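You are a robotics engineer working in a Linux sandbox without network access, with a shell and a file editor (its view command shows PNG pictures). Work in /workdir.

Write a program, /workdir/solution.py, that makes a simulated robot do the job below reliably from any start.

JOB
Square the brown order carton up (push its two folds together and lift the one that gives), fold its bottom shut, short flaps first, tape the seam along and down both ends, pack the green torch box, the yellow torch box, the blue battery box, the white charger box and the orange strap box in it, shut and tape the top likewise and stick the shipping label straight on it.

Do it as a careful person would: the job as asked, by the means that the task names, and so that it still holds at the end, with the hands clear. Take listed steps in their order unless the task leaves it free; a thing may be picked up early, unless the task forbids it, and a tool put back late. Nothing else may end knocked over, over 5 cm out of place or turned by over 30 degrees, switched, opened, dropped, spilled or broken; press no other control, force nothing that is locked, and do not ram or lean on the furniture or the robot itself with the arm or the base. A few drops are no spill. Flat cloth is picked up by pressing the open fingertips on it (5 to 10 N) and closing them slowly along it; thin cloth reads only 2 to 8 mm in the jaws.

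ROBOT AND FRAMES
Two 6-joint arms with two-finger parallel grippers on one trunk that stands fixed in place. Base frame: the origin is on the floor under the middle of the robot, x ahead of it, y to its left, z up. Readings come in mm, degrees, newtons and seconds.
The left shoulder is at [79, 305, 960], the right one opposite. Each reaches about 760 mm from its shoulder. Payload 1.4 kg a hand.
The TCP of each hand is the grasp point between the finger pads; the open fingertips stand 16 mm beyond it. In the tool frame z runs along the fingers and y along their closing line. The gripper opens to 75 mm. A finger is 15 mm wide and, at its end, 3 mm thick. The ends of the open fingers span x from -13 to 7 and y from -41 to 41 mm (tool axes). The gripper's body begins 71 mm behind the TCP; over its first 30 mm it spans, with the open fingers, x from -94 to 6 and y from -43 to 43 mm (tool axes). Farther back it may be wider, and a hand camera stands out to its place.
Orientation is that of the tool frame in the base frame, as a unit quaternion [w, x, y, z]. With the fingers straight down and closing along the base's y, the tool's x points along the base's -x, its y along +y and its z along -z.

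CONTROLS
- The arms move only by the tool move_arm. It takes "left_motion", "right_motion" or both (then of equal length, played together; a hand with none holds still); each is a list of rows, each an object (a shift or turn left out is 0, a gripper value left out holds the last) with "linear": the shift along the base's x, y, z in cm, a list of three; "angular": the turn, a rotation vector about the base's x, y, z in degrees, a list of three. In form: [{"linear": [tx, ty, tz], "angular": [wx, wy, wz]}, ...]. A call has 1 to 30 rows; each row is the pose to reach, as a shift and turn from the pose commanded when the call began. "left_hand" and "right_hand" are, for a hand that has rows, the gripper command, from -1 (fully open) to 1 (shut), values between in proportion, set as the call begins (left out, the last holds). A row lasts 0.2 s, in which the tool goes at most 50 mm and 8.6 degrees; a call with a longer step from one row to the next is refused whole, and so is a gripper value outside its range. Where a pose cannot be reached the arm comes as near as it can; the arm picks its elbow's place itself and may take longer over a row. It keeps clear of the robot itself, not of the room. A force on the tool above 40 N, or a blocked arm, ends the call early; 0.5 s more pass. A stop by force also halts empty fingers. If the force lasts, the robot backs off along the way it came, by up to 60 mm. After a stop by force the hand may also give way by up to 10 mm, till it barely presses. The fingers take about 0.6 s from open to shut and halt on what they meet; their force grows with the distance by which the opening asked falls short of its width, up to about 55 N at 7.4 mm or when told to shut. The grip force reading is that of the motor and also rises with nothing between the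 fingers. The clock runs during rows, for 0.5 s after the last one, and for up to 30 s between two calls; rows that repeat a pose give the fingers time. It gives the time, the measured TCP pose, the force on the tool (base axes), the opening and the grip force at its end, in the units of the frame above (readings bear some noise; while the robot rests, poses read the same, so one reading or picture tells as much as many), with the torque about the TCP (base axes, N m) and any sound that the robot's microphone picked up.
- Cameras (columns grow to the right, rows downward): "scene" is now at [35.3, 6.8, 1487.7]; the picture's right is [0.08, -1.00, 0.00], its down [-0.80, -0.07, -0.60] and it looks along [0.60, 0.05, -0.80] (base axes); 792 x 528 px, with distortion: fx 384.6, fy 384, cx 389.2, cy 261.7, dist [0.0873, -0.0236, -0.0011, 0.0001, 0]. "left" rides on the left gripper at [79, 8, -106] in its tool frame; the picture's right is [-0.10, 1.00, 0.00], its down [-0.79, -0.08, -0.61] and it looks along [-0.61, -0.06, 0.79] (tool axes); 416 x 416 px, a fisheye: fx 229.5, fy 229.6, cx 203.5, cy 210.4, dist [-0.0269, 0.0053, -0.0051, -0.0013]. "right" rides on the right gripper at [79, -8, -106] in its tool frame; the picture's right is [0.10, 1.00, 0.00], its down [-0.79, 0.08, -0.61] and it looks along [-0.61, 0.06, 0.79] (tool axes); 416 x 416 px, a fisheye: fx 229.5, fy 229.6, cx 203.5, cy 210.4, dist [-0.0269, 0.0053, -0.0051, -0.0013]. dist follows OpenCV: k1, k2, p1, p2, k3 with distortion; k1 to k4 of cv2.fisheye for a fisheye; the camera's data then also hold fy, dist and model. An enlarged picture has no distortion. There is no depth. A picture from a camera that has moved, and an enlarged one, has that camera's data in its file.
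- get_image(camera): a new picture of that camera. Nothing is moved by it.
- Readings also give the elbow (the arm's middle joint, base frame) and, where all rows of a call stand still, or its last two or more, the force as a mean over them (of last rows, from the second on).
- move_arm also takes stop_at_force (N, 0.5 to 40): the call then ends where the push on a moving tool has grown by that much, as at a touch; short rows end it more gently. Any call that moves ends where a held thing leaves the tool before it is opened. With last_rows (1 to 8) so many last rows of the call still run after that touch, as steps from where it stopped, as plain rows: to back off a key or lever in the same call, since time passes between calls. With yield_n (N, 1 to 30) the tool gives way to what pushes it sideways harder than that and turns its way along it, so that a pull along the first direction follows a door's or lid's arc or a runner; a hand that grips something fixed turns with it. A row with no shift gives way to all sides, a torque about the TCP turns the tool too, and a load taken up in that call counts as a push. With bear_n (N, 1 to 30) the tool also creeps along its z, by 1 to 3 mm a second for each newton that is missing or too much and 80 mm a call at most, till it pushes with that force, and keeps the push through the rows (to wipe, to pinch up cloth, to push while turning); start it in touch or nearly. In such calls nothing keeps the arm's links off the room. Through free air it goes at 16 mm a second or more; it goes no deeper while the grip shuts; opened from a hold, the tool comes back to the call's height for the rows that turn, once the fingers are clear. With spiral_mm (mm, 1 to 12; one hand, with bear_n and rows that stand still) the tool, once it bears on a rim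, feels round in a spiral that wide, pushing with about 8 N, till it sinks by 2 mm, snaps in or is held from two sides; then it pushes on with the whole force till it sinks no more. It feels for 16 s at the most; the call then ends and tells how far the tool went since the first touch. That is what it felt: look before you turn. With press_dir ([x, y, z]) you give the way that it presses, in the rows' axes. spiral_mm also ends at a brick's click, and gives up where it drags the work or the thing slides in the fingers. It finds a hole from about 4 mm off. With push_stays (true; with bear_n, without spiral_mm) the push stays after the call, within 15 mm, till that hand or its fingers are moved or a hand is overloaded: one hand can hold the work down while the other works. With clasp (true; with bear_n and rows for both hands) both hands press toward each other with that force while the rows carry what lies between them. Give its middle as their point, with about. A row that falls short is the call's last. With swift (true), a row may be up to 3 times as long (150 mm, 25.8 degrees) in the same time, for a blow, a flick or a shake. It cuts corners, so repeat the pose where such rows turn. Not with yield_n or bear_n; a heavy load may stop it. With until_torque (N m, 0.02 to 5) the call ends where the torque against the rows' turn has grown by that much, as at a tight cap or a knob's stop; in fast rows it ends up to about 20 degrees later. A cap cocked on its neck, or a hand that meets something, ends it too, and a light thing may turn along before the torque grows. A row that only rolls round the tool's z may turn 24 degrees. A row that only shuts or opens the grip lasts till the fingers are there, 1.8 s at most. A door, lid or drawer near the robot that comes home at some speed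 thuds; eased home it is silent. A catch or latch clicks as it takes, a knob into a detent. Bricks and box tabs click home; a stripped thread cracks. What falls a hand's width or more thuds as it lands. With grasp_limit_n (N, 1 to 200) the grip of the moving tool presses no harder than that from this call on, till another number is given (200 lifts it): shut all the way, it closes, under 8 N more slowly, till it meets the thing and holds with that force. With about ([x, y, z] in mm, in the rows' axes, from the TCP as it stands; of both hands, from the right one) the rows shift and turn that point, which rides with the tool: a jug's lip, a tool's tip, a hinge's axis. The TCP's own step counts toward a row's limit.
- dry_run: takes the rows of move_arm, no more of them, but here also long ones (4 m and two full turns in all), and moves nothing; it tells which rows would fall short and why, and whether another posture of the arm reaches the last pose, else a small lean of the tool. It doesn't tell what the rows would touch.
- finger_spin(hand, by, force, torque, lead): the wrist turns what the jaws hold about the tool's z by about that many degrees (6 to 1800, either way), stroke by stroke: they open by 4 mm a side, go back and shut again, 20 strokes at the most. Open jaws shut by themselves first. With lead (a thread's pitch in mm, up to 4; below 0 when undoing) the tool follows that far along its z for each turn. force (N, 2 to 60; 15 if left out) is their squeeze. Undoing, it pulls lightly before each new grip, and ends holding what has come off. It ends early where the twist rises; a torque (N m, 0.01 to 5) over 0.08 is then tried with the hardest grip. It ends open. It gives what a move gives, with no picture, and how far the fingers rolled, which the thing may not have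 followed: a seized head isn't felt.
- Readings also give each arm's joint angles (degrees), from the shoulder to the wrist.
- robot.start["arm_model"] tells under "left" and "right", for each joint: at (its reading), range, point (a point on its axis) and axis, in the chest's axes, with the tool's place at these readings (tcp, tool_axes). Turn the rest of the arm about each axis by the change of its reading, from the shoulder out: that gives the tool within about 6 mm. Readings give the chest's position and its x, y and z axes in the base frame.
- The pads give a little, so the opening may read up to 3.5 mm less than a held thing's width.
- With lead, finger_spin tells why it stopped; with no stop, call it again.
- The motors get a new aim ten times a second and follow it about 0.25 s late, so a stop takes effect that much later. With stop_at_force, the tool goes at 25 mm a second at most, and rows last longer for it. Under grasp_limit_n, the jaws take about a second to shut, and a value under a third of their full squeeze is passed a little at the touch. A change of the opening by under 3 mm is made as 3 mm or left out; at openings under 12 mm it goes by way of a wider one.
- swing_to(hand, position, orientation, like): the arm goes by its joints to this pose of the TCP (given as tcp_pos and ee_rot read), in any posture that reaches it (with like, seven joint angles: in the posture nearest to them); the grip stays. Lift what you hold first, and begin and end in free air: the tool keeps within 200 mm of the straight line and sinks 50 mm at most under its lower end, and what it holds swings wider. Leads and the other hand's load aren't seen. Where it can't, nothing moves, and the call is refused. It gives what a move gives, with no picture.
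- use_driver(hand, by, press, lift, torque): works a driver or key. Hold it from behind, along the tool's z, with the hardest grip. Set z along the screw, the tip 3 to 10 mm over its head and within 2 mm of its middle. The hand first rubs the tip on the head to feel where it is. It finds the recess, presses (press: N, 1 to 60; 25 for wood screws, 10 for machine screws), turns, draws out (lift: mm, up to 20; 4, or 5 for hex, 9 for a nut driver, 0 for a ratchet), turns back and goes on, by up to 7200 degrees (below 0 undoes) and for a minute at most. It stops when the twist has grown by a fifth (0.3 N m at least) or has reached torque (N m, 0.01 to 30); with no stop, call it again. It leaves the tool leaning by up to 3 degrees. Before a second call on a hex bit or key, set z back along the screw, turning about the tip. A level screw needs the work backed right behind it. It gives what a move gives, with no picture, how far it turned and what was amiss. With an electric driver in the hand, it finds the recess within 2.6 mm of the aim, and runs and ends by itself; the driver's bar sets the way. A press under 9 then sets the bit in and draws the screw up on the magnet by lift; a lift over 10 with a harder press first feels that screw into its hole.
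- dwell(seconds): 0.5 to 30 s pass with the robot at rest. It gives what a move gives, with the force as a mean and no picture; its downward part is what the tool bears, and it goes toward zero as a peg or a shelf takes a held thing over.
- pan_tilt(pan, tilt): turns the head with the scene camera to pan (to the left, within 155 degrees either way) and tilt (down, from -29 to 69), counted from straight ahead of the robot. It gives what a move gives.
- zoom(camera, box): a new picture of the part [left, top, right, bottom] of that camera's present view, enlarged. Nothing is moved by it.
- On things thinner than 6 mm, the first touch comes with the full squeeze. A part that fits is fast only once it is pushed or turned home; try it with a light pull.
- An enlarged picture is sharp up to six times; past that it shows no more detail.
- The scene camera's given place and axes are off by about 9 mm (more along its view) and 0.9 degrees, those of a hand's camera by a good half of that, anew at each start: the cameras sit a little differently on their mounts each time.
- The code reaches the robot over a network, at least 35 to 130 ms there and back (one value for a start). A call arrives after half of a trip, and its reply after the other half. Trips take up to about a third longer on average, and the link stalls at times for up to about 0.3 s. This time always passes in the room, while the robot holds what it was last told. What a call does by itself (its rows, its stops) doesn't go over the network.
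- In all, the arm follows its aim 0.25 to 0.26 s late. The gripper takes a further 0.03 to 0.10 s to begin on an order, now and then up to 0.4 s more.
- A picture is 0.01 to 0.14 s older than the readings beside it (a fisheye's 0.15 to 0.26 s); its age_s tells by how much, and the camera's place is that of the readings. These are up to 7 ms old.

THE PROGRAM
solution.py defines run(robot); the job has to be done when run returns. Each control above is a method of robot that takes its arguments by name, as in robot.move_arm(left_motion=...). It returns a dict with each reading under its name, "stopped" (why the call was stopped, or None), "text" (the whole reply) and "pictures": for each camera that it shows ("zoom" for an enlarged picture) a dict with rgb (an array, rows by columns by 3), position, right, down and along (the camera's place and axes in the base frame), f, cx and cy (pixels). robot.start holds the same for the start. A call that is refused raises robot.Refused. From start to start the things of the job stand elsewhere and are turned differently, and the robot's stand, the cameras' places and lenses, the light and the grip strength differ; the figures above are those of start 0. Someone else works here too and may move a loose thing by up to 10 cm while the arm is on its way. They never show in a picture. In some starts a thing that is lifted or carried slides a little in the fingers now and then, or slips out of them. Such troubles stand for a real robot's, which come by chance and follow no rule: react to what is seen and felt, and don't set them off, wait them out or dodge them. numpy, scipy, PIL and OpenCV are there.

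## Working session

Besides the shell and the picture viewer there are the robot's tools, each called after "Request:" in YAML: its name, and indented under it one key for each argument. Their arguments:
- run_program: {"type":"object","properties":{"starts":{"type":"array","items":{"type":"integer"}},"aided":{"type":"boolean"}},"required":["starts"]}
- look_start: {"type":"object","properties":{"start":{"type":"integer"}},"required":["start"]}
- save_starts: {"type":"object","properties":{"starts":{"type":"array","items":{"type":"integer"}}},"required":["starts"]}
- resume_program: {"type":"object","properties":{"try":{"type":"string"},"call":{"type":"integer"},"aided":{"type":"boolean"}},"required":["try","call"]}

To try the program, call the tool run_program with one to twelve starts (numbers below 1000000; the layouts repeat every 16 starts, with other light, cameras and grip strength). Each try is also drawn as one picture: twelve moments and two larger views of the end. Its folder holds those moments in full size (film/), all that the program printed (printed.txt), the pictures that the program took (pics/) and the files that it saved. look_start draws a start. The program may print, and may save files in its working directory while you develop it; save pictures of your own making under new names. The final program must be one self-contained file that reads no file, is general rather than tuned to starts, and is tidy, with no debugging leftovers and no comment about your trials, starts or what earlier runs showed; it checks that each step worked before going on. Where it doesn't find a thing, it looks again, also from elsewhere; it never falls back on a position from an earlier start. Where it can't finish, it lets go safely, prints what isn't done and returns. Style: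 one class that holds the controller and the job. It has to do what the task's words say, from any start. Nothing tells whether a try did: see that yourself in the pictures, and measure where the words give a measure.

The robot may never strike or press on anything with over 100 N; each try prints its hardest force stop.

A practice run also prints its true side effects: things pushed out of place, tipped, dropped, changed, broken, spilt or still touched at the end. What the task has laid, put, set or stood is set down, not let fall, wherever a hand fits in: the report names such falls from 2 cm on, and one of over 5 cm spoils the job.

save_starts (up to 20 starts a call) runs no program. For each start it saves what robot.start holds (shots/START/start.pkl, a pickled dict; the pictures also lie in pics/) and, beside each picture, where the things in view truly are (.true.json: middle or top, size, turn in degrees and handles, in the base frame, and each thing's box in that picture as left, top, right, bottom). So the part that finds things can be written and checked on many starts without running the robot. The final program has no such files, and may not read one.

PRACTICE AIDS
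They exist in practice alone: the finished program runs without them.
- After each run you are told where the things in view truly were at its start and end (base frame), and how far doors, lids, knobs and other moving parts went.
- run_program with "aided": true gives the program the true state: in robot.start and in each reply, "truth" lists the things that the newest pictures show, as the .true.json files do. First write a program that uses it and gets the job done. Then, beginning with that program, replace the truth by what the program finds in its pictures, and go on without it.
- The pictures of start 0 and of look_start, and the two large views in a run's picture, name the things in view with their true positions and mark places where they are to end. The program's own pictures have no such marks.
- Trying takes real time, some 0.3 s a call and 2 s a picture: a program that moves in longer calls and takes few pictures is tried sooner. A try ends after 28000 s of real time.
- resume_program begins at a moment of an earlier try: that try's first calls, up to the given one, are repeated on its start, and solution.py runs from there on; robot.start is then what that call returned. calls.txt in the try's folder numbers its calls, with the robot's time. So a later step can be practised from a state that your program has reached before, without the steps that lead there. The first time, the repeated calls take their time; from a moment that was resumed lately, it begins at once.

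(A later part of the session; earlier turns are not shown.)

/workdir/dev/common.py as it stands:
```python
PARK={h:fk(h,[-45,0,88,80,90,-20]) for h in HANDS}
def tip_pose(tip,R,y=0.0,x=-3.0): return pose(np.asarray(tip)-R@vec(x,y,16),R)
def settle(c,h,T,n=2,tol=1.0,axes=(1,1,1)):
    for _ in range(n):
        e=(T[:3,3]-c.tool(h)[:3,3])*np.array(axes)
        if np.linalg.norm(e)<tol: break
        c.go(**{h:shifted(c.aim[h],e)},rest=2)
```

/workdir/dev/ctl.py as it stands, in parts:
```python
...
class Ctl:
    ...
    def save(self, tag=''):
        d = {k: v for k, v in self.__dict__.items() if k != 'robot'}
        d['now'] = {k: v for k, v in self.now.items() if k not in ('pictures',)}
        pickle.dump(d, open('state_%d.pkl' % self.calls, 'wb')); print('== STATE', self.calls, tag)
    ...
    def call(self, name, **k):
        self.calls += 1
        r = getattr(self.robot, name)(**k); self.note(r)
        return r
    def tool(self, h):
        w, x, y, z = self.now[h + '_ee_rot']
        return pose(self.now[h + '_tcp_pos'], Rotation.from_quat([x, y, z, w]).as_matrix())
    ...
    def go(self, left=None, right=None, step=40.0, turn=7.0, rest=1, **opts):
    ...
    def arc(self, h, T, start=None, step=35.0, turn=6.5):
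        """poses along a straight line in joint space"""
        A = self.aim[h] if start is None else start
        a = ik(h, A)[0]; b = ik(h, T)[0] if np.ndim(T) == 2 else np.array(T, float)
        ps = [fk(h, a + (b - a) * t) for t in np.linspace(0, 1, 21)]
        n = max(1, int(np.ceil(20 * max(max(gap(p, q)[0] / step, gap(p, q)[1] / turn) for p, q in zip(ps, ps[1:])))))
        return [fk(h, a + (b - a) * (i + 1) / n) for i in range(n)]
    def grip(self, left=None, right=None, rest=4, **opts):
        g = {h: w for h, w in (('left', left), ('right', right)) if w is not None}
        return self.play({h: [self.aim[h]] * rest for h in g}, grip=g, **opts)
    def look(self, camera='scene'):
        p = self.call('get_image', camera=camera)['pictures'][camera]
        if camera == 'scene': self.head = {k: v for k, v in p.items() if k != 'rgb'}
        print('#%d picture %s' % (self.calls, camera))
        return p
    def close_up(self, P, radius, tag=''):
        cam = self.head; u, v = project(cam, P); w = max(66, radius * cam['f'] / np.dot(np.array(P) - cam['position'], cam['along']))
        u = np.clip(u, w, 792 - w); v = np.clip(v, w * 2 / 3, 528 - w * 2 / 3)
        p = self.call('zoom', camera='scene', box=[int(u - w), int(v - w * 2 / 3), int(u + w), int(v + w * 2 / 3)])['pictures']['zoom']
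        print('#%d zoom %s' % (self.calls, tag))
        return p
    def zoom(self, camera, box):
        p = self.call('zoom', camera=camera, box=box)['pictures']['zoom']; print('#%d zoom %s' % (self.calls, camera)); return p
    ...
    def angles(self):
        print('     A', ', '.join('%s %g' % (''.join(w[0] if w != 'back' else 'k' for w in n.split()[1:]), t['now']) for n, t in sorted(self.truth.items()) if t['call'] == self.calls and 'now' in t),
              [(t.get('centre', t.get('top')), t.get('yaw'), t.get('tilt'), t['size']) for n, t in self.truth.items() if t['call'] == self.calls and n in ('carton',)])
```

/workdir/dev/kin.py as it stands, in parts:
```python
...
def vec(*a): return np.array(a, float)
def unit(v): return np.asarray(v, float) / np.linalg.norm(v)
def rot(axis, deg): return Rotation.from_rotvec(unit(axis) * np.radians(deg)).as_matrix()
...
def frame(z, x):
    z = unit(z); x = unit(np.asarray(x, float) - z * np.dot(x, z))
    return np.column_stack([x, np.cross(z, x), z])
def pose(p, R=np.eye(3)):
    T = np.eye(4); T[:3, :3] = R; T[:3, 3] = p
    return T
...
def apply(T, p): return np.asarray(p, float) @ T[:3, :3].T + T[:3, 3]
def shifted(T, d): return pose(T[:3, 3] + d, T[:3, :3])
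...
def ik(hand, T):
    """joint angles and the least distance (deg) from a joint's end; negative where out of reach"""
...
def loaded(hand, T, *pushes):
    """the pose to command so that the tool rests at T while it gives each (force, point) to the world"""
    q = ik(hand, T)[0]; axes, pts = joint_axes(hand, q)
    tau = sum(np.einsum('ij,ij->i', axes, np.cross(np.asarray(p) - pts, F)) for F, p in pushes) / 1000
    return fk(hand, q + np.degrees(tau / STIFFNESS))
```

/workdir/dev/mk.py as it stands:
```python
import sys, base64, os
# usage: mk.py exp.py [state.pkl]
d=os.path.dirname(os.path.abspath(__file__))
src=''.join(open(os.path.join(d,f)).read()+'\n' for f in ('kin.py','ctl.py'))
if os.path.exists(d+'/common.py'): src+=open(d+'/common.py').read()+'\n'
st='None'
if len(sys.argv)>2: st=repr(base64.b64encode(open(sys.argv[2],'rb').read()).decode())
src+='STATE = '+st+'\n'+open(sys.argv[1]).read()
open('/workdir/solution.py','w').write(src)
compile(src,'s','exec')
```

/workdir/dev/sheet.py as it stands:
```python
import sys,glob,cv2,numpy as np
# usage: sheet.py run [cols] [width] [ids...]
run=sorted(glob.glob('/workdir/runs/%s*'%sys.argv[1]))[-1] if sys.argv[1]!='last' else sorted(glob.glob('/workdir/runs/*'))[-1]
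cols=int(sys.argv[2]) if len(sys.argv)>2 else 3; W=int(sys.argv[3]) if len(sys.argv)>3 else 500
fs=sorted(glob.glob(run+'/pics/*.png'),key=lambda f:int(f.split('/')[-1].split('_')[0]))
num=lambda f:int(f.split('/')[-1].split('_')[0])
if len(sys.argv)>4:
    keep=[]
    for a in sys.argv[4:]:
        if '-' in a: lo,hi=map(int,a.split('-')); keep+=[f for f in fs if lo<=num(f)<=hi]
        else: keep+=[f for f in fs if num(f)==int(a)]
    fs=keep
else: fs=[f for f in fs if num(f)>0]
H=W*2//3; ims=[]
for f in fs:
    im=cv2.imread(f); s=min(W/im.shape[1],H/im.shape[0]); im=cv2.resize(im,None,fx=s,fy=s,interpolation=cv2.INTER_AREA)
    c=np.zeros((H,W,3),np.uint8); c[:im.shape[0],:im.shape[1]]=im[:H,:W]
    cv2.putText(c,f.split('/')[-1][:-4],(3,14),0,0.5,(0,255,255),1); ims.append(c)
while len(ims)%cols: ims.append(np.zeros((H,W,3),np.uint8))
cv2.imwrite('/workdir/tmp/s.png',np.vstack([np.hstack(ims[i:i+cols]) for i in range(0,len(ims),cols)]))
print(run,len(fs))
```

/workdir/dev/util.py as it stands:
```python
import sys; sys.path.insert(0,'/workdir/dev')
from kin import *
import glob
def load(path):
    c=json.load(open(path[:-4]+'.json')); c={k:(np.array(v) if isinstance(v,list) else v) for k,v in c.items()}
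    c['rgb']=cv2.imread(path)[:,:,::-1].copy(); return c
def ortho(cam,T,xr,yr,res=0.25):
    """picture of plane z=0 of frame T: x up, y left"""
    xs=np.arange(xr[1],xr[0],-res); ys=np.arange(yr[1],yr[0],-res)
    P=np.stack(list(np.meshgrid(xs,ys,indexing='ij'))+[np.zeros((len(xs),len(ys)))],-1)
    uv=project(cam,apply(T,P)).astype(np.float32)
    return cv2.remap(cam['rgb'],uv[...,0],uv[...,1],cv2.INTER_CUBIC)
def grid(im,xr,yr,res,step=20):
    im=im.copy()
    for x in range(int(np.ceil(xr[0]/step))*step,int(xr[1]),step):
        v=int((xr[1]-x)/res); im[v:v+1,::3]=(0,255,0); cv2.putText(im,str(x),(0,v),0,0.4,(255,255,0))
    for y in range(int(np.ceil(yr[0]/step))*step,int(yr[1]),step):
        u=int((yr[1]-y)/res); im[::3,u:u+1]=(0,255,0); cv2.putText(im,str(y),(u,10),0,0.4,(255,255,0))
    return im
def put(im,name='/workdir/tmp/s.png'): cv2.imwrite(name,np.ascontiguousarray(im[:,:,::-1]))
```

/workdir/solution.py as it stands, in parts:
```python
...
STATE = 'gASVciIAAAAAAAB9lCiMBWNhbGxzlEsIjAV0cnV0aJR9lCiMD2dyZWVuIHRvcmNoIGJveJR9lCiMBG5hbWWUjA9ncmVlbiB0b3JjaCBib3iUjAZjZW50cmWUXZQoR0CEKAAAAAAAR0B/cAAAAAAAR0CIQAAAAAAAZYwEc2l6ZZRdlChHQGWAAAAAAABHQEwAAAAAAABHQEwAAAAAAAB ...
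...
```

Request:
resume_program:
  try: "005_start8"
  call: 8
  aided: true

```text
start 8: the program ran to its end; ended at 66 s after 18 calls; force stops 0; side effects: od carton right is still touched; od carton back is still touched; od carton left is still touched; picture: runs/007_start8/film.png
truly, at the start (base frame, mm): green torch box middle [645.0, 503.0, 776.0], turned -95.0 degrees; brown order carton inside top [377.0, 236.0, 833.0], turned -95.0 degrees; yellow torch box middle [555.0, 511.0, 776.0], turned -95.0 degrees; blue battery box middle [480.0, 570.0, 759.0], turned -95.0 degrees; white charger box middle [471.0, 467.0, 765.0], turned -95.0 degrees; orange strap box middle [405.0, 525.0, 760.0], turned -95.0 degrees; shipping label middle [470.0, -363.0, 823.0], turned -90.0 degrees; brown order carton back bottom flap middle [310.0, 61.0, 752.0], turned to 0.0 degrees (shut 90.0, open 0.0); brown order carton back wall middle [404.0, 53.0, 752.0], turned to 178.0 degrees (shut 90.0, open 0.0); brown order carton back top flap middle [497.0, 45.0, 752.0], turned to 0.0 degrees (shut 90.0, open 0.0); red tape gun middle [403.0, -208.0, 777.0], turned 0.0 degrees; brown order carton front bottom flap middle [326.0, 240.0, 742.0], turned to 0.0 degrees (shut 90.0, open 0.0); brown order carton left bottom flap middle [333.0, 275.0, 749.0], turned to 0.0 degrees (shut 90.0, open 0.0); brown order carton left wall middle [422.0, 267.0, 749.0], turned to 2.0 degrees (shut 90.0, open 0.0); brown order carton front top flap middle [513.0, 224.0, 742.0], turned to 0.0 degrees (shut 90.0, open 0.0); packing tools board middle [405.0, -293.0, 744.0], turned -90.0 degrees
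truly, at the end (base frame, mm): brown order carton middle [419.0, 247.0, 782.0], turned -94.0 degrees; green torch box middle [645.0, 503.0, 776.0], turned -95.0 degrees; brown order carton inside top [381.0, 279.0, 870.0], turned -94.0 degrees; yellow torch box middle [555.0, 511.0, 776.0], turned -95.0 degrees; blue battery box middle [480.0, 570.0, 759.0], turned -95.0 degrees; white charger box middle [471.0, 467.0, 765.0], turned -95.0 degrees; orange strap box middle [405.0, 525.0, 760.0], turned -95.0 degrees; brown order carton right wall middle [406.0, 65.0, 886.0], turned to 27.0 degrees (shut 90.0, open 0.0); brown order carton back wall middle [411.0, 122.0, 914.0], turned to 153.0 degrees (shut 90.0, open 0.0); brown order carton left wall middle [424.0, 304.0, 810.0], turned to 27.0 degrees (shut 90.0, open 0.0); brown order carton right bottom flap middle [317.0, 72.0, 888.0], turned to -0.1 degrees (shut 90.0, open 0.0); brown order carton back top flap middle [505.0, 115.0, 912.0], turned to 0.1 degrees (shut 90.0, open 0.0); brown order carton back bottom flap middle [318.0, 130.0, 916.0], turned to 0.1 degrees (shut 90.0, open 0.0); brown order carton left bottom flap middle [334.0, 312.0, 812.0], turned to 0.0 degrees (shut 90.0, open 0.0); brown order carton left top flap middle [514.0, 297.0, 808.0], turned to -0.1 degrees (shut 90.0, open 0.0); brown order carton front bottom flap middle [325.0, 255.0, 784.0], turned to -0.0 degrees (shut 90.0, open 0.0)
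truly, parts that move: brown order carton back bottom flap turns from 90 (shut) to 0 (open) degrees: 0 at the start, 0 to 0.1 on the way, 0.1 at the end; brown order carton back wall turns from 90 (shut) to 0 (open) degrees: 178 at the start, 140.7 to 178 on the way, 153 at the end; brown order carton back top flap turns from 90 (shut) to 0 (open) degrees: 0 at the start, 0 to 0.1 on the way, 0.1 at the end; brown order carton front bottom flap turns from 90 (shut) to 0 (open) degrees: 0 at the start, 0 to 0 on the way, -0 at the end; brown order carton left bottom flap turns from 90 (shut) to 0 (open) degrees: 0 at the start, 0 to 0 on the way, 0 at the end; brown order carton left wall turns from 90 (shut) to 0 (open) degrees: 2 at the start, 2 to 39.3 on the way, 27 at the end; brown order carton front top flap turns from 90 (shut) to 0 (open) degrees: 0 at the start, 0 to 0 on the way, 0 at the end; brown order carton right wall turns from 90 (shut) to 0 (open) degrees: 2 at the start, 2 to 39.3 on the way, 27 at the end
 16.4  0.4] P [ -2.5 -17.7  -0.2] w 0.0 q [-15  53  84  52  67 -21]
#13  r p [405.3  12.7 853.7] e [ -0.4 -52.4 -24.6] F [ -1.2 -16.8   4.2] P [ 1.7 16.5 -4.2] w 75.0 q [29 37 93 27 61 37]
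#14 zoom 
     A kbf 0.1, ktf 0.1, kw 177.8, lbf 0, ltf 0, lw 2.2, rbf -0.1, rtf -0.1, rw 2.2 [([418.0, 221.0, 780.0], -93.0, 18, [250.0, 96.0, 4.0])]
#15  l p [418.1 330.5 757.1] e [ 31.8  81.3 -35. ] F [ 1.6 16.8 -1.7] P [ -2.8 -19.6   1.1] w 0.0 q [-14  54  85  53  64 -20]
#15  r p [409.5  31.9 871.7] e [  5.8 -47.7 -19.1] F [ -1.7 -16.    4.3] P [ 1.4 17.6 -4.8] w 75.0 q [30 37 93 22 56 38]
#16 zoom 
     A kbf 0.1, ktf 0, kw 140.7, lbf 0, ltf 0, lw 39.3, rbf -0.1, rtf -0.1, rw 39.3 [([415.0, 205.0, 754.0], -92.0, 5, [250.0, 96.0, 4.0])]
#17  l p [418.  345.  755.9] e [-4.3 -8.2  4.4] F [ 0.  -0.2  1.2] P [ 0.4  1.5 -1.1] w 0.0 q [-15  53  84  53  68 -21]
#17  r p [401.4  -5.6 840.1] e [1.2 5.4 5.7] F [ 0.5 -0.4  0.3] P [ 0.1 -0.8 -1.1] w 75.0 q [29 38 93 31 65 36]
#18  l p [418.8 348.6 755.7] e [-5.2 -9.8  5. ] F [-1.  -1.9  2.1] P [ 0.5  1.7 -1.4] w 0.0 q [-15  53  84  53  68 -21]
#18  r p [401.9  15.6 881.4] e [0.7 0.4 7.1] F [-0.8 -2.6  0.3] P [ 0.2  0.8 -2.2] w 75.0 q [33 39 79 47 72 39]
#19  l p [419.8 354.2 755.7] e [-4.4 -4.7  4.9] F [-0.7 -0.7  2.2] P [ 0.5  0.6 -1.8] w 0.0 q [-15  53  84  53  69 -22]
#19  r p [405.   39.3 908.4] e [  1.4 -13.3   4.1] F [-0.7 -4.3  1.6] P [ 0.1  4.1 -2.9] w 75.0 q [35 41 70 52 71 42]
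#20  l p [420.4 357.1 756. ] e [-4.  -2.2  5.1] F [-1.   0.5  2.9] P [ 0.6  0.1 -2. ] w 0.0 q [-16  53  84  53  70 -22]
#20  r p [408.6  69.7 918.6] e [  2.7 -16.5   4.6] F [ 0.3 -4.4  3.6] P [ 0.4  6.1 -3.7] w 75.0 q [35 40 72 43 64 46]
#21  l p [424.5 371.4 756.2] e [-0.  11.6  5.3] F [0.3 4.  3.7] P [ 0.5 -2.9 -2.8] w 0.0 q [-16  53  83  52  73 -22]
#21  r p [411.3  82.8 906.6] e [  2.7 -42.   -6. ] F [ -1.1 -12.1   5.9] P [ 2.  15.2 -5.9] w 75.0 q [36 41 76 36 62 49]
#22 zoom 
     A kbf 0.1, ktf 0, kw 141.4, lbf 0, ltf -0.1, lw 38.6, rbf -0.1, rtf -0.1, rw 38.6 [([419.0, 243.0, 768.0], -94.0, 12, [250.0, 96.0, 4.0])]
== STATE 22 90
#23  r p [407.2  79.1 930. ] e [-1.4 -5.7 -7.6] F [ 1.3 -1.   0.3] P [0.3 1.4 0.7] w 75.0 q [34 37 80 32 58 49]
#24 zoom 
     A kbf 0.1, ktf 0, kw 152.4, lbf 0, ltf -0.1, lw 27.6, rbf -0.1, rtf -0.1, rw 27.6 [([418.0, 247.0, 782.0], -94.0, 18, [250.0, 96.0, 4.0])]
#26 zoom 
     A kbf 0.1, ktf 0.1, kw 153, lbf 0, ltf -0.1, lw 27, rbf -0.1, rtf -0.1, rw 27 [([419.0, 247.0, 782.0], -94.0, 18, [250.0, 96.0, 4.0])]
```

```bash
cd /workdir; python3 dev/sheet.py last 3 400; cat $(ls -d runs/* | tail -1)/printed.txt | grep -v zoom | cut -c1-150 | head -18
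```

```text
/workdir/runs/007_start8 7
#9  l p [426.3 361.2 756.6] e [15.8 42.5 -3.2] F [-0.9  7.7  1.8] P [-1.  -9.5 -2.5] w 0.0 q [-16  52  84  51  71 -22]
#9  r p [396.1 -33.  787.4] e [-10.2 -43.5 -30.1] F [-1.7 -9.9 -0.3] P [0.6 9.  2. ] w 75.0 q [27 42 98 26 68 34]
#10  l p [426.4 361.1 756.7] e [15.8 42.2 -3.6] F [-0.4  9.3  1.3] P [-1.  -9.3 -2.3] w 0.0 q [-16  53  84  52  71 -22]
#10  r p [394.8 -29.9 815.5] e [-10.2 -47.  -29.3] F [ -0.3 -10.1  -0.9] P [ 0.9 10.2  1. ] w 75.0 q [28 39 95 32 69 35]
#11  l p [422.4 342.1 757. ] e [ 24.6  59.7 -17.4] F [ 0.8 12.   1.3] P [ -2.  -13.8  -0.4] w 0.0 q [-15  53  84  52  67 -21]
#11  r p [404.6   7.9 843. ] e [ -2.  -41.9 -23.4] F [ -0.8 -12.7   2.7] P [ 0.9 11.6 -1.5] w 75.0 q [29 38 93 27 62 37]
     A kbf 0.1, ktf 0.1, kw 177.8, lbf 0, ltf 0, lw 2.2, rbf -0.1, rtf -0.1, rw 2.2 [([417.0, 221.0, 778.0], -93.0, 17, [250.0, 96.0, 4.0])]
#13  l p [422.5 341.  757.1] e [ 30.7  75.6 -25.7] F [ 1.2 16.4  0.4] P [ -2.5 -17.7  -0.2] w 0.0 q [-15  53  84  52  67 -21]
#13  r p [405.3  12.7 853.7] e [ -0.4 -52.4 -24.6] F [ -1.2 -16.8   4.2] P [ 1.7 16.5 -4.2] w 75.0 q [29 37 93 27 61 37]
     A kbf 0.1, ktf 0.1, kw 177.8, lbf 0, ltf 0, lw 2.2, rbf -0.1, rtf -0.1, rw 2.2 [([418.0, 221.0, 780.0], -93.0, 18, [250.0, 96.0, 4.0])]
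#15  l p [418.1 330.5 757.1] e [ 31.8  81.3 -35. ] F [ 1.6 16.8 -1.7] P [ -2.8 -19.6   1.1] w 0.0 q [-14  54  85  53  64 -20]
#15  r p [409.5  31.9 871.7] e [  5.8 -47.7 -19.1] F [ -1.7 -16.    4.3] P [ 1.4 17.6 -4.8] w 75.0 q [30 37 93 22 56 38]
     A kbf 0.1, ktf 0, kw 140.7, lbf 0, ltf 0, lw 39.3, rbf -0.1, rtf -0.1, rw 39.3 [([415.0, 205.0, 754.0], -92.0, 5, [250.0, 96.0, 4.0])]
#17  l p [418.  345.  755.9] e [-4.3 -8.2  4.4] F [ 0.  -0.2  1.2] P [ 0.4  1.5 -1.1] w 0.0 q [-15  53  84  53  68 -21]
#17  r p [401.4  -5.6 840.1] e [1.2 5.4 5.7] F [ 0.5 -0.4  0.3] P [ 0.1 -0.8 -1.1] w 75.0 q [29 38 93 31 65 36]
#18  l p [418.8 348.6 755.7] e [-5.2 -9.8  5. ] F [-1.  -1.9  2.1] P [ 0.5  1.7 -1.4] w 0.0 q [-15  53  84  53  68 -21]
#18  r p [401.9  15.6 881.4] e [0.7 0.4 7.1] F [-0.8 -2.6  0.3] P [ 0.2  0.8 -2.2] w 75.0 q [33 39 79 47 72 39]
#19  l p [419.8 354.2 755.7] e [-4.4 -4.7  4.9] F [-0.7 -0.7  2.2] P [ 0.5  0.6 -1.8] w 0.0 q [-15  53  84  53  69 -22]
```

View /workdir/tmp/s.png

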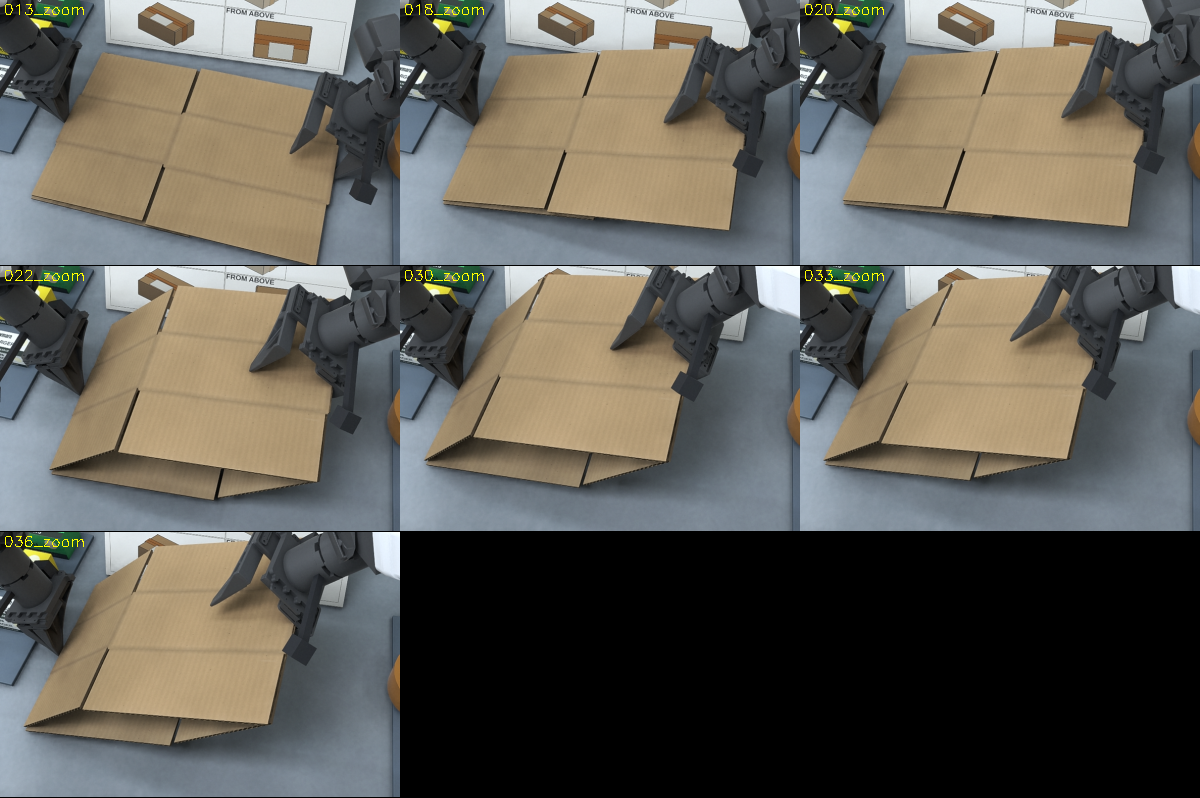

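```bash
cd /workdir; cat > dev/e3.py <<'EOF'
def run(robot):
    c=Ctl(robot,STATE)
    c.go(left=c.arc('left',PARK['left']),right=c.arc('right',PARK['right']),grip={'left':0,'right':0})
    c.look()
    ins=c.truth['carton inside']; yaw=ins['yaw']+90
    C=pose(vec(*ins['top'][:2],740),rot(Z,yaw)); C=shifted(C,C[:3,0]*42)   # front wall's middle, on the table
    RC=C[:3,:3]; mid=apply(C,[0,-60,60])
    def both(F,a,t=25,d=18,tl=20,dy=0,down=2.5):
        fold=vec(0,dy-127-180*np.cos(np.radians(a)),4+180*np.sin(np.radians(a))); u=unit(vec(0,dy+127,4)-fold); R=rot(X,t)@frame(-Z,-X)
        T=C@pose(fold+R@vec(3,-3-d*0.3,d-16),R)
        tip=apply(C,[0,dy+129,0]); L1=tip_pose(tip,RC@rot(X,-tl)@frame(-Z,-X))
        return dict(left=loaded('left',L1,(RC@(-F*u*vec(1,1,0.3)+vec(0,0,-down)),tip)),right=loaded('right',T,(RC@(F*u+vec(0,0,0.6 if a>2 else -1)),apply(C,fold))))
    b=both(0,2,d=10,down=0); L0=shifted(b['left'],RC@vec(0,18,0)); R0=shifted(b['right'],RC@vec(0,-18,0))
    c.go(left=c.arc('left',shifted(L0,vec(0,0,60))))
    c.go(right=c.arc('right',shifted(R0,vec(0,0,60))))
    c.go(left=[shifted(L0,vec(0,0,20)),shifted(L0,vec(0,0,-3))],right=[shifted(R0,vec(0,0,20)),shifted(R0,vec(0,0,-3))],step=10,rest=2)
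    c.go(**both(10,2,d=10),step=8,rest=2)
    c.go(**both(10,14,d=10),step=8,rest=1)
    c.close_up(mid,300); c.angles(); c.save('lifted')
    for F in (18,22,26):
        ok=c.go(**both(F,14,d=10),step=6,rest=3)
        c.close_up(mid,300); c.angles()
        if not ok or c.truth['carton back wall']['now']<172: break
    c.go(**both(4,25,d=10),step=12,rest=2)
    c.close_up(mid,300); c.angles()
    for a,t,d,tl,dy in ((40,25,14,20,0),(55,25,18,25,-30),(70,30,22,35,-60),(90,35,26,45,-80)):
        c.go(**both(2,a,t,d,tl,dy,1.5),step=8,rest=2)
        c.close_up(mid,300); c.angles()
    c.save('90')
    A=c.aim['right']; L=c.aim['left']
    c.go(right=shifted(A,vec(0,-60,0)),step=8,rest=5)
    c.close_up(mid,300); c.angles()
    c.go(**both(2,105,45,26,50,-80,1.5),step=8,rest=5)
    c.close_up(mid,300); c.angles()
    c.go(right=shifted(A,vec(0,-60,0)),step=8,rest=5)
    c.close_up(mid,300); c.angles()
    c.call('dwell',seconds=20)
    c.close_up(mid,300); c.angles(); c.save('free')
EOF
python3 dev/mk.py dev/e3.py
```

```text
(no output)
```

Request:
run_program:
  starts: [8]
  aided: true

```text
start 8: the program ran to its end; ended at 72 s after 32 calls; force stops 0; side effects: od yellow is still touched; picture: runs/008_start8/film.png
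truly, at the start (base frame, mm): green torch box middle [645.0, 503.0, 776.0], turned -95.0 degrees; brown order carton inside top [377.0, 236.0, 833.0], turned -95.0 degrees; yellow torch box middle [555.0, 511.0, 776.0], turned -95.0 degrees; blue battery box middle [480.0, 570.0, 759.0], turned -95.0 degrees; white charger box middle [471.0, 467.0, 765.0], turned -95.0 degrees; orange strap box middle [405.0, 525.0, 760.0], turned -95.0 degrees; shipping label middle [470.0, -363.0, 823.0], turned -90.0 degrees; brown order carton back bottom flap middle [310.0, 61.0, 752.0], turned to 0.0 degrees (shut 90.0, open 0.0); brown order carton back wall middle [404.0, 53.0, 752.0], turned to 178.0 degrees (shut 90.0, open 0.0); brown order carton back top flap middle [497.0, 45.0, 752.0], turned to 0.0 degrees (shut 90.0, open 0.0); red tape gun middle [403.0, -208.0, 777.0], turned 0.0 degrees; brown order carton front bottom flap middle [326.0, 240.0, 742.0], turned to 0.0 degrees (shut 90.0, open 0.0); brown order carton left bottom flap middle [333.0, 275.0, 749.0], turned to 0.0 degrees (shut 90.0, open 0.0); brown order carton left wall middle [422.0, 267.0, 749.0], turned to 2.0 degrees (shut 90.0, open 0.0); brown order carton front top flap middle [513.0, 224.0, 742.0], turned to 0.0 degrees (shut 90.0, open 0.0); packing tools board middle [405.0, -293.0, 744.0], turned -90.0 degrees
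truly, at the end (base frame, mm): brown order carton middle [403.0, 147.0, 742.0], turned -90.0 degrees; green torch box middle [645.0, 503.0, 776.0], turned -95.0 degrees; brown order carton inside top [361.0, 147.0, 833.0], turned -90.0 degrees; yellow torch box middle [555.0, 510.0, 776.0], turned -95.0 degrees; blue battery box middle [480.0, 570.0, 759.0], turned -95.0 degrees; white charger box middle [471.0, 467.0, 765.0], turned -95.0 degrees; orange strap box middle [405.0, 525.0, 760.0], turned -95.0 degrees; shipping label middle [470.0, -363.0, 823.0], turned -90.0 degrees; brown order carton left wall middle [403.0, 182.0, 749.0], turned to 2.0 degrees (shut 90.0, open 0.0); brown order carton left top flap middle [493.0, 182.0, 749.0], turned to 0.1 degrees (shut 90.0, open 0.0); brown order carton left bottom flap middle [313.0, 182.0, 749.0], turned to 0.1 degrees (shut 90.0, open 0.0); brown order carton back wall middle [403.0, -33.0, 752.0], turned to 178.0 degrees (shut 90.0, open 0.0); brown order carton front top flap middle [497.0, 147.0, 742.0], turned to 0.0 degrees (shut 90.0, open 0.0); brown order carton back bottom flap middle [309.0, -33.0, 752.0], turned to 0.0 degrees (shut 90.0, open 0.0); brown order carton front bottom flap middle [309.0, 147.0, 742.0], turned to 0.1 degrees (shut 90.0, open 0.0); brown order carton back top flap middle [497.0, -33.0, 752.0], turned to 0.1 degrees (shut 90.0, open 0.0)
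truly, parts that move: brown order carton back bottom flap turns from 90 (shut) to 0 (open) degrees: 0 at the start, 0 to 0 on the way, 0 at the end; brown order carton back wall turns from 90 (shut) to 0 (open) degrees: 178 at the start, 178 to 178 on the way, 178 at the end; brown order carton back top flap turns from 90 (shut) to 0 (open) degrees: 0 at the start, 0 to 0.1 on the way, 0.1 at the end; brown order carton front bottom flap turns from 90 (shut) to 0 (open) degrees: 0 at the start, 0 to 0.1 on the way, 0.1 at the end; brown order carton left bottom flap turns from 90 (shut) to 0 (open) degrees: 0 at the start, 0 to 0.1 on the way, 0.1 at the end; brown order carton left wall turns from 90 (shut) to 0 (open) degrees: 2 at the start, 2 to 2 on the way, 2 at the end; brown order carton front top flap turns from 90 (shut) to 0 (open) degrees: 0 at the start, 0 to 0.1 on the way, 0 at the end; brown order carton left top flap turns from 90 (shut) to 0 (open) degrees: 0 at the start, 0 to 0.1 on the way, 0.1 at the end
-90.0, 0, [250.0, 96.0, 4.0])]
#17  l p [417.7 350.1 756.2] e [-6.5 -7.6  3. ] F [-0.3 -1.3  1.4] P [ 0.7  1.3 -0.6] w 0.0 q [-15  53  84  54  68 -22]
#17  r p [393.6 -32.6 860.7] e [-0.4 -2.3 -1.8] F [-0.7  0.3 -0.6] P [-0.   0.2  0.3] w 0.0 q [27 33 94 38 67 34]
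#18 zoom 
     A kbf 0, ktf 0.1, kw 178, lbf 0.1, ltf 0.1, lw 2 [([403.0, 147.0, 742.0], -90.0, 0, [250.0, 96.0, 4.0])]
#19  l p [422.5 333.2 756.3] e [0.4 2.9 3.2] F [0.5 2.2 1.7] P [ 0.1 -1.1 -1.5] w 0.0 q [-14  53  85  52  66 -20]
#19  r p [394.5 -27.6 885.3] e [ 0.5 -1.7 -3.7] F [-0.2  0.5 -0.8] P [-0.2 -0.1  1. ] w 0.0 q [28 32 90 43 67 35]
#20 zoom 
     A kbf 0, ktf 0.1, kw 178, ftf 0, lbf 0.1, ltf 0.1, lw 2 [([403.0, 147.0, 742.0], -90.0, 0, [250.0, 96.0, 4.0])]
#21  l p [422.9 308.1 755.4] e [2.6 3.6 3.6] F [-0.9  0.1  1.8] P [-0.3 -1.5 -2. ] w 0.0 q [-14  56  84  54  57 -22]
#21  r p [395.1 -16.8 903.3] e [ 0.6 -2.5 -1.9] F [ 0.8  0.4 -1. ] P [-0.2  0.6  0.3] w 0.0 q [28 31 90 42 64 36]
#22 zoom 
     A kbf 0, ktf 0.1, kw 178, fbf 0.1, ftf 0, lbf 0.1, ltf 0.1, lw 2 [([403.0, 147.0, 742.0], -90.0, 0, [250.0, 96.0, 4.0])]
#23  l p [423.  291.5 754.5] e [3.7 3.2 4.8] F [0.7 0.3 1.4] P [-0.5 -1.5 -1.9] w 0.0 q [-14  60  80  58  48 -26]
#23  r p [398.6  25.8 911.2] e [ 1.  -2.1  0.9] F [ 1.  -0.2  0.6] P [-0.   0.7 -0.6] w 0.0 q [31 33 86 38 62 42]
#24 zoom 
     A kbf 0, ktf 0.1, kw 178, fbf 0.1, ftf 0, lbf 0.1, ltf 0.1, lw 2 [([403.0, 147.0, 742.0], -90.0, 0, [250.0, 96.0, 4.0])]
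== STATE 24 90
#25  r p [397.4 -30.7 909.7] e [-0.2  1.4 -0.6] F [1.5 0.  0.1] P [-0.1 -0.5  0.4] w 0.0 q [24 28 94 39 60 34]
#26 zoom 
     A kbf 0, ktf 0.1, kw 178, fbf 0.1, ftf 0, lbf 0.1, ltf 0.1, lw 2 [([403.0, 147.0, 742.0], -90.0, 0, [250.0, 96.0, 4.0])]
#27  l p [423.4 290.7 753.9] e [3.6 0.8 5.6] F [-0.3 -0.6  0.9] P [-0.6 -1.1 -1.9] w 0.0 q [-15  63  76  62  44 -30]
#27  r p [400.9  73.2 903. ] e [-0.1 -2.1  0.5] F [-0.8 -1.  -0.5] P [ 0.2  1.  -0.4] w 0.0 q [34 36 88 23 57 49]
#28 zoom 
     A kbf 0, ktf 0.1, kw 178, fbf 0.1, ftf 0, lbf 0.1, ltf 0.1, lw 2 [([403.0, 147.0, 742.0], -90.0, 0, [250.0, 96.0, 4.0])]
#29  r p [397.7 -31.7 908.5] e [ 0.1  0.4 -1.8] F [0.3 1.6 0.2] P [-0.1 -0.5  0.8] w 0.0 q [24 28 94 39 59 34]
#30 zoom 
     A kbf 0, ktf 0.1, kw 178, fbf 0.1, ftf 0, lbf 0.1, ltf 0.1, lw 2 [([403.0, 147.0, 742.0], -90.0, 0, [250.0, 96.0, 4.0])]
#32 zoom 
     A kbf 0, ktf 0.1, kw 178, fbf 0.1, ftf 0, lbf 0.1, ltf 0.1, lw 2 [([403.0, 147.0, 742.0], -90.0, 0, [250.0, 96.0, 4.0])]
== STATE 32 free
```

```bash
cd /workdir; python3 dev/sheet.py last 4 400; cat $(ls -d runs/* | tail -1)/printed.txt | grep -v zoom | cut -c1-150 | sed -n 6,32p
```

```text
/workdir/runs/008_start8 14
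#5  l p [430.  385.2 756.4] e [0.9 0.7 4.4] F [-0.4  0.   2.3] P [ 0.  -0.4 -1.9] w 0.0 q [-18  54  81  53  72 -24]
#5  r p [396.4 -91.5 764.7] e [11.   9.5 17.4] F [-3.4  0.8  7.2] P [-0.3  0.9 -6.7] w 0.0 q [ 19  40 107  18  66  26]
#6  l p [412.5 323.5 759.7] e [2.1 4.9 0.3] F [-0.8  0.4  0.9] P [-0.2 -1.3 -0.6] w 0.0 q [-14  54  84  55  64 -20]
#6  r p [398.5 -41.6 773.2] e [-0.  -0.7  0.6] F [-1.  -0.6  0.6] P [ 0.1  0.4 -0.5] w 0.0 q [ 24  42 104  15  62  31]
#7  l p [411.8 323.5 758.8] e [ 1.3  4.8 -1.2] F [-0.1  0.2 -0.6] P [-0.  -1.1 -0. ] w 0.0 q [-14  54  84  55  64 -20]
#7  r p [397.9 -37.6 808.9] e [-0.5 -2.7 -2.9] F [-0.6 -0.5 -0.2] P [-0.1  0.3  0.5] w 0.0 q [ 24  37 103  20  62  32]
     A kbf 0, ktf 0, kw 178, fbf 0.1, lbf 0, ltf 0, lw 2 [([413.0, 192.0, 742.0], -93.0, 0, [250.0, 96.0, 4.0])]
== STATE 8 lifted
#9  l p [399.4 287.6 772.8] e [ 1.8  5.5 -1.1] F [-0.7  0.2 -0.9] P [-0.1 -1.6 -0.3] w 0.0 q [-12  54  85  60  56 -19]
#9  r p [401.3  -6.7 827.8] e [-0.  -2.  -2.8] F [-0.4 -0.1  0. ] P [-0.2  0.3  0.5] w 0.0 q [ 26  37 102  16  56  33]
     A kbf 0, ktf 0, kw 178, fbf 0.1, ftf 0.1, lbf 0, ltf 0, lw 2 [([405.0, 155.0, 750.0], -90.0, 3, [250.0, 96.0, 4.0])]
#11  l p [396.  279.2 777. ] e [ 4.5 14.1 -5.3] F [0.5 4.1 0.1] P [-0.5 -4.2 -0.3] w 0.0 q [-11  54  85  61  54 -18]
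#11  r p [400.5   7.1 837.3] e [-0.9 -2.6 -3.7] F [ 0.2  0.  -1.2] P [0.1 0.3 0.6] w 0.0 q [ 27  37 102  13  53  34]
     A kbf 0, ktf 0, kw 178, fbf 0.1, ftf 0.1, lbf 0, ltf 0, lw 2 [([403.0, 147.0, 753.0], -90.0, 3, [250.0, 96.0, 4.0])]
#13  l p [394.5 277.8 776.2] e [  8.6  29.  -15.3] F [1.2 7.6 0. ] P [-1.1 -8.3  0.5] w 0.0 q [-11  54  86  60  54 -18]
#13  r p [401.2  21.4 849.3] e [ 0.8 -2.1 -2.5] F [ 1.5 -0.4  0.5] P [-0.2  0.3  0.3] w 0.0 q [ 28  37 102  10  51  35]
     A kbf 0, ktf 0, kw 178, fbf 0.1, ftf 0.1, lbf 0, ltf 0, lw 2 [([402.0, 147.0, 752.0], -90.0, 3, [250.0, 96.0, 4.0])]
#15  l p [416.  337.6 756.2] e [ -4.7 -10.6   3.6] F [ 0.7 -0.8  1. ] P [ 0.5  2.1 -0.5] w 0.0 q [-14  54  84  54  66 -21]
#15  r p [394.1 -47.7 828.8] e [ 0.1  0.1 -2.1] F [-0.1  0.4 -0.1] P [-0.1 -0.6  0.9] w 0.0 q [ 25  35 100  29  65  32]
     A kbf 0, ktf 0.1, kw 178, ftf 0, lbf 0.1, ltf 0.1, lw 2 [([403.0, 147.0, 742.0], -90.0, 0, [250.0, 96.0, 4.0])]
#17  l p [417.7 350.1 756.2] e [-6.5 -7.6  3. ] F [-0.3 -1.3  1.4] P [ 0.7  1.3 -0.6] w 0.0 q [-15  53  84  54  68 -22]
#17  r p [393.6 -32.6 860.7] e [-0.4 -2.3 -1.8] F [-0.7  0.3 -0.6] P [-0.   0.2  0.3] w 0.0 q [27 33 94 38 67 34]
     A kbf 0, ktf 0.1, kw 178, lbf 0.1, ltf 0.1, lw 2 [([403.0, 147.0, 742.0], -90.0, 0, [250.0, 96.0, 4.0])]
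#19  l p [422.5 333.2 756.3] e [0.4 2.9 3.2] F [0.5 2.2 1.7] P [ 0.1 -1.1 -1.5] w 0.0 q [-14  53  85  52  66 -20]
#19  r p [394.5 -27.6 885.3] e [ 0.5 -1.7 -3.7] F [-0.2  0.5 -0.8] P [-0.2 -0.1  1. ] w 0.0 q [28 32 90 43 67 35]
     A kbf 0, ktf 0.1, kw 178, ftf 0, lbf 0.1, ltf 0.1, lw 2 [([403.0, 147.0, 742.0], -90.0, 0, [250.0, 96.0, 4.0])]
#21  l p [422.9 308.1 755.4] e [2.6 3.6 3.6] F [-0.9  0.1  1.8] P [-0.3 -1.5 -2. ] w 0.0 q [-14  56  84  54  57 -22]
```

View /workdir/tmp/s.png

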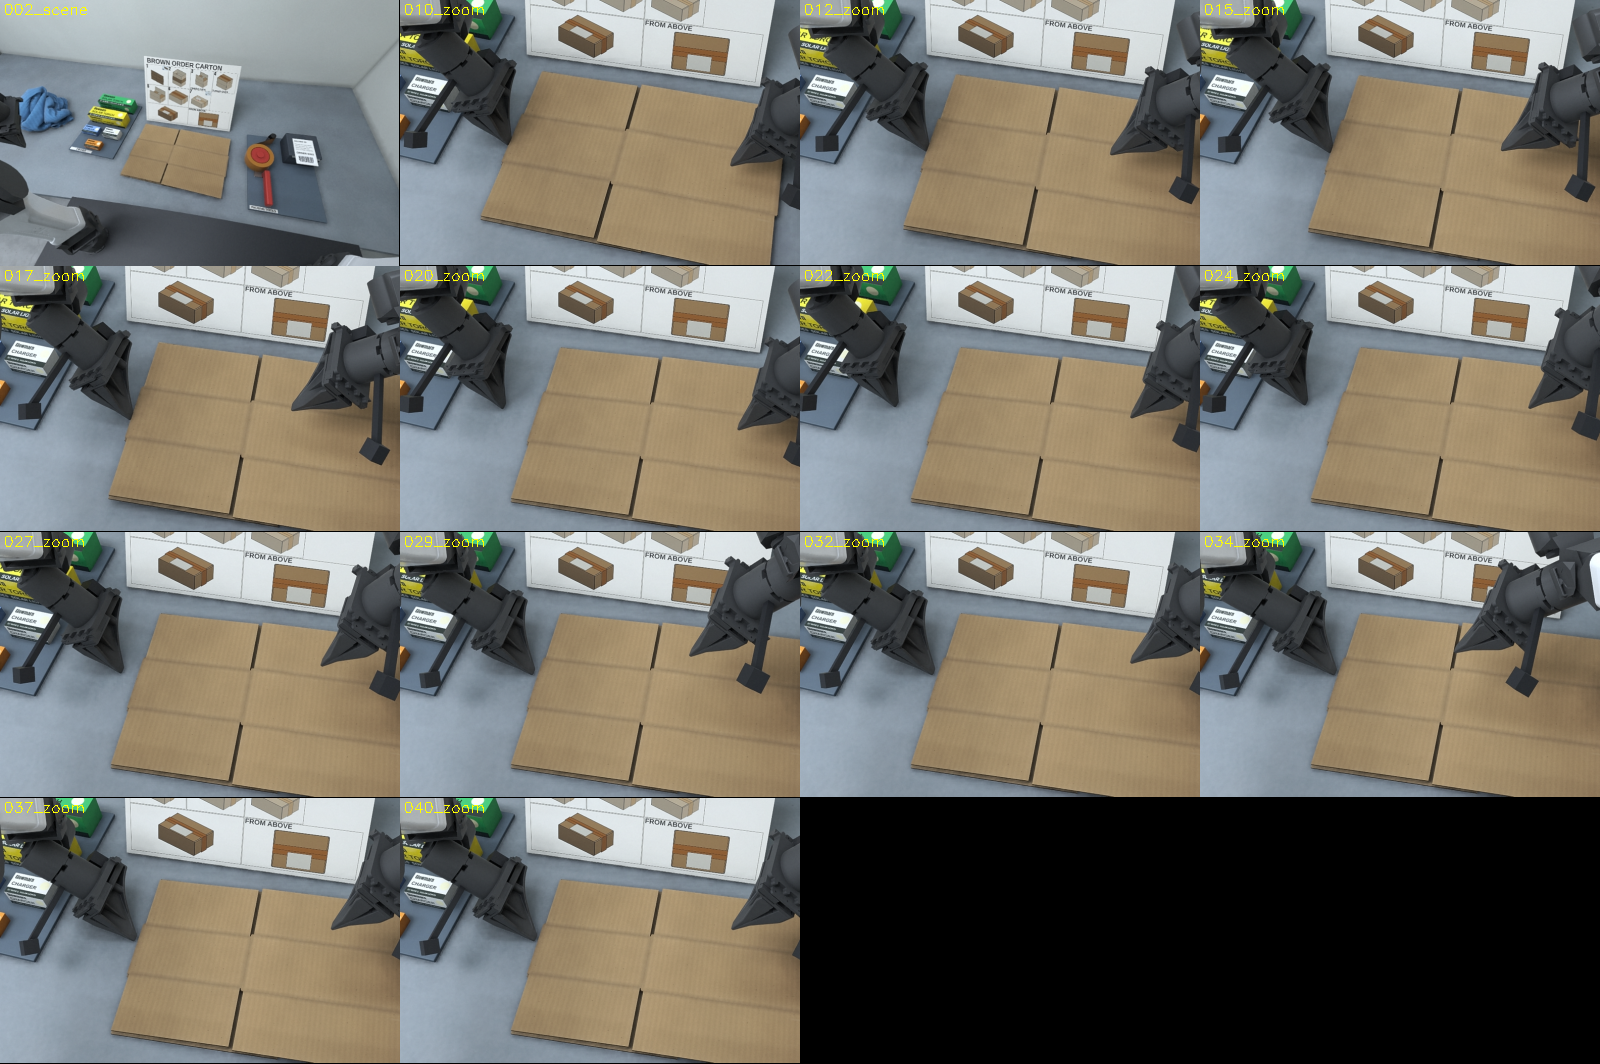

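```bash
cd /workdir; cat > dev/e4.py <<'EOF'
def run(robot):
    c=Ctl(robot,STATE); c.verbose=False
    c.go(left=c.arc('left',PARK['left']),right=c.arc('right',PARK['right']))
    p=c.look(); P=vec(430,-60,930)
    v=unit(P-p['position']); out=[]
    side=unit(np.cross(v,Z)); up=np.cross(side,v)
    for name,R in (('x',frame(-side,-v)),('x2',frame(-side,v)),('y',frame(-side,-up)),('y2',frame(-side,up)),('z',frame(unit(-side*0.2+v),-up))):
        T=pose(P-R@vec(-20,0,-60),R); q,m=ik('right',T); print(name,q,m)
        if m<1: continue
        for w in (75,0):
            c.go(right=c.arc('right',T),grip={'right':w}); c.grip(right=w)
            c.close_up(P,210,name); out.append((name,w,c.tool('right')))
    pickle.dump(out,open('poses.pkl','wb'))
EOF
python3 dev/mk.py dev/e4.py; python3 -c "
import sys; sys.path.insert(0,'dev')
from util import *
P=vec(430,-60,930); v=unit(P-vec(30,5,1480)); side=unit(np.cross(v,Z)); up=np.cross(side,v)
for name,R in (('x',frame(-side,-v)),('x2',frame(-side,v)),('y',frame(-side,-up)),('y2',frame(-side,up))):
    print(name,ik('right',pose(P-R@vec(-20,0,-60),R)))
"
```

```text
x (array([ 19.9,  46.8, 122.6, -79.5,  29.1, 143.6]), np.float64(-25.61675004285661))
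x2 (array([ 22.1,  36.1, 130.2, -76.4,  31.3, -36.4]), np.float64(11.637136237600458))
y (array([ 19.5,  40.5, 122.4, -72.9,  28.8,  53.6]), np.float64(15.086739936894574))
y2 (array([  22.5,   43.2,  130.5,  -83.6,   31.7, -126.4]), np.float64(-8.383249957143406))
```

Request:
run_program:
  starts: [0]

```text
start 0: the program ran to its end; ended at 31 s after 20 calls; force stops 0; side effects: none; picture: runs/009_start0/film.png
truly, at the start (base frame, mm): green torch box middle [663.0, 458.0, 776.0], turned -79.0 degrees; brown order carton inside top [474.0, 135.0, 833.0], turned -100.0 degrees; yellow torch box middle [575.0, 441.0, 776.0], turned -79.0 degrees; blue battery box middle [486.0, 476.0, 759.0], turned -79.0 degrees; white charger box middle [506.0, 374.0, 765.0], turned -79.0 degrees; orange strap box middle [427.0, 412.0, 760.0], turned -79.0 degrees; shipping label middle [631.0, -421.0, 823.0], turned -92.0 degrees; brown order carton back bottom flap middle [393.0, -33.0, 752.0], turned to 0.0 degrees (shut 90.0, open 0.0); brown order carton back wall middle [485.0, -49.0, 752.0], turned to 178.0 degrees (shut 90.0, open 0.0); brown order carton front bottom flap middle [423.0, 144.0, 742.0], turned to 0.0 degrees (shut 90.0, open 0.0); order board middle [545.0, 435.0, 744.0], turned -79.0 degrees; brown order carton left bottom flap middle [433.0, 178.0, 749.0], turned to 0.0 degrees (shut 90.0, open 0.0); brown order carton left wall middle [522.0, 163.0, 749.0], turned to 2.0 degrees (shut 90.0, open 0.0); brown order carton back top flap middle [578.0, -65.0, 752.0], turned to 0.0 degrees (shut 90.0, open 0.0); brown order carton front top flap middle [608.0, 112.0, 742.0], turned to 0.0 degrees (shut 90.0, open 0.0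); brown order carton left top flap middle [610.0, 148.0, 749.0], turned to 0.0 degrees (shut 90.0, open 0.0)
truly, at the end (base frame, mm): brown order carton middle [516.0, 128.0, 742.0], turned -100.0 degrees; green torch box middle [663.0, 458.0, 776.0], turned -79.0 degrees; brown order carton inside top [474.0, 135.0, 833.0], turned -100.0 degrees; yellow torch box middle [575.0, 441.0, 776.0], turned -79.0 degrees; blue battery box middle [486.0, 476.0, 759.0], turned -79.0 degrees; white charger box middle [506.0, 374.0, 765.0], turned -79.0 degrees; orange strap box middle [427.0, 412.0, 760.0], turned -79.0 degrees; shipping label middle [631.0, -421.0, 823.0], turned -92.0 degrees; brown order carton back wall middle [485.0, -49.0, 752.0], turned to 178.0 degrees (shut 90.0, open 0.0); brown order carton back bottom flap middle [393.0, -33.0, 752.0], turned to 0.0 degrees (shut 90.0, open 0.0); brown order carton back top flap middle [578.0, -65.0, 752.0], turned to 0.0 degrees (shut 90.0, open 0.0); brown order carton front bottom flap middle [423.0, 144.0, 742.0], turned to 0.0 degrees (shut 90.0, open 0.0); brown order carton left wall middle [522.0, 163.0, 749.0], turned to 2.0 degrees (shut 90.0, open 0.0); brown order carton front top flap middle [608.0, 112.0, 742.0], turned to 0.0 degrees (shut 90.0, open 0.0); brown order carton left bottom flap middle [433.0, 178.0, 749.0], turned to 0.0 degrees (shut 90.0, open 0.0); red tape gun middle [569.0, -264.0, 777.0], turned -2.0 degrees
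truly, parts that move: brown order carton back bottom flap turns from 90 (shut) to 0 (open) degrees: 0 at the start, 0 to 0 on the way, 0 at the end; brown order carton back wall turns from 90 (shut) to 0 (open) degrees: 178 at the start, 178 to 178 on the way, 178 at the end; brown order carton front bottom flap turns from 90 (shut) to 0 (open) degrees: 0 at the start, 0 to 0 on the way, 0 at the end; brown order carton left bottom flap turns from 90 (shut) to 0 (open) degrees: 0 at the start, 0 to 0 on the way, 0 at the end; brown order carton left wall turns from 90 (shut) to 0 (open) degrees: 2 at the start, 2 to 2 on the way, 2 at the end; brown order carton back top flap turns from 90 (shut) to 0 (open) degrees: 0 at the start, 0 to 0 on the way, 0 at the end; brown order carton front top flap turns from 90 (shut) to 0 (open) degrees: 0 at the start, 0 to 0 on the way, 0 at the end; brown order carton left top flap turns from 90 (shut) to 0 (open) degrees: 0 at the start, 0 to 0 on the way, 0 at the end
#2 picture scene
x [ 19.9  46.8 122.9 -79.7  29.6 144.3] -26.329504367556893
x2 [ 22.1  36.  130.3 -76.4  31.7 -35.7] 11.622270913175754
#5 zoom x2
#8 zoom x2
y [ 19.6  40.5 122.6 -73.   29.2  54.3] 14.961978627542848
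#11 zoom y
#14 zoom y
y2 [  22.6   43.   130.7  -83.7   32.2 -125.7] -7.670495632443107
z [ 34.8  24.2 105.6  15.7 105.1  36.1] 69.37080096865857
#17 zoom z
#20 zoom z
```

```bash
cd /workdir; R=$(ls -d runs/* | tail -1); python3 -c "
import sys; sys.path.insert(0,'dev')
from util import *
ps=pickle.load(open('$R/poses.pkl','rb')); fs=sorted(glob.glob('$R/pics/*zoom.png')); o=[]
for (n,w,T),f in zip(ps,fs):
    cam=load(f)
    if n=='x2': F=T@pose([-20,0,0],np.column_stack([Z,Y,-X])); xr=(-260,40); yr=(-100,100)
    elif n=='y': F=T@pose([0,0,0],np.column_stack([Z,X,Y])); xr=(-260,40); yr=(-120,110)
    else: continue
    im=ortho(cam,F,xr,yr,0.5); im=(255*(im/255.)**0.6).astype(np.uint8); o.append(grid(im,xr,yr,0.5))
put(np.hstack(o))
"
```

```text
(no output)
```

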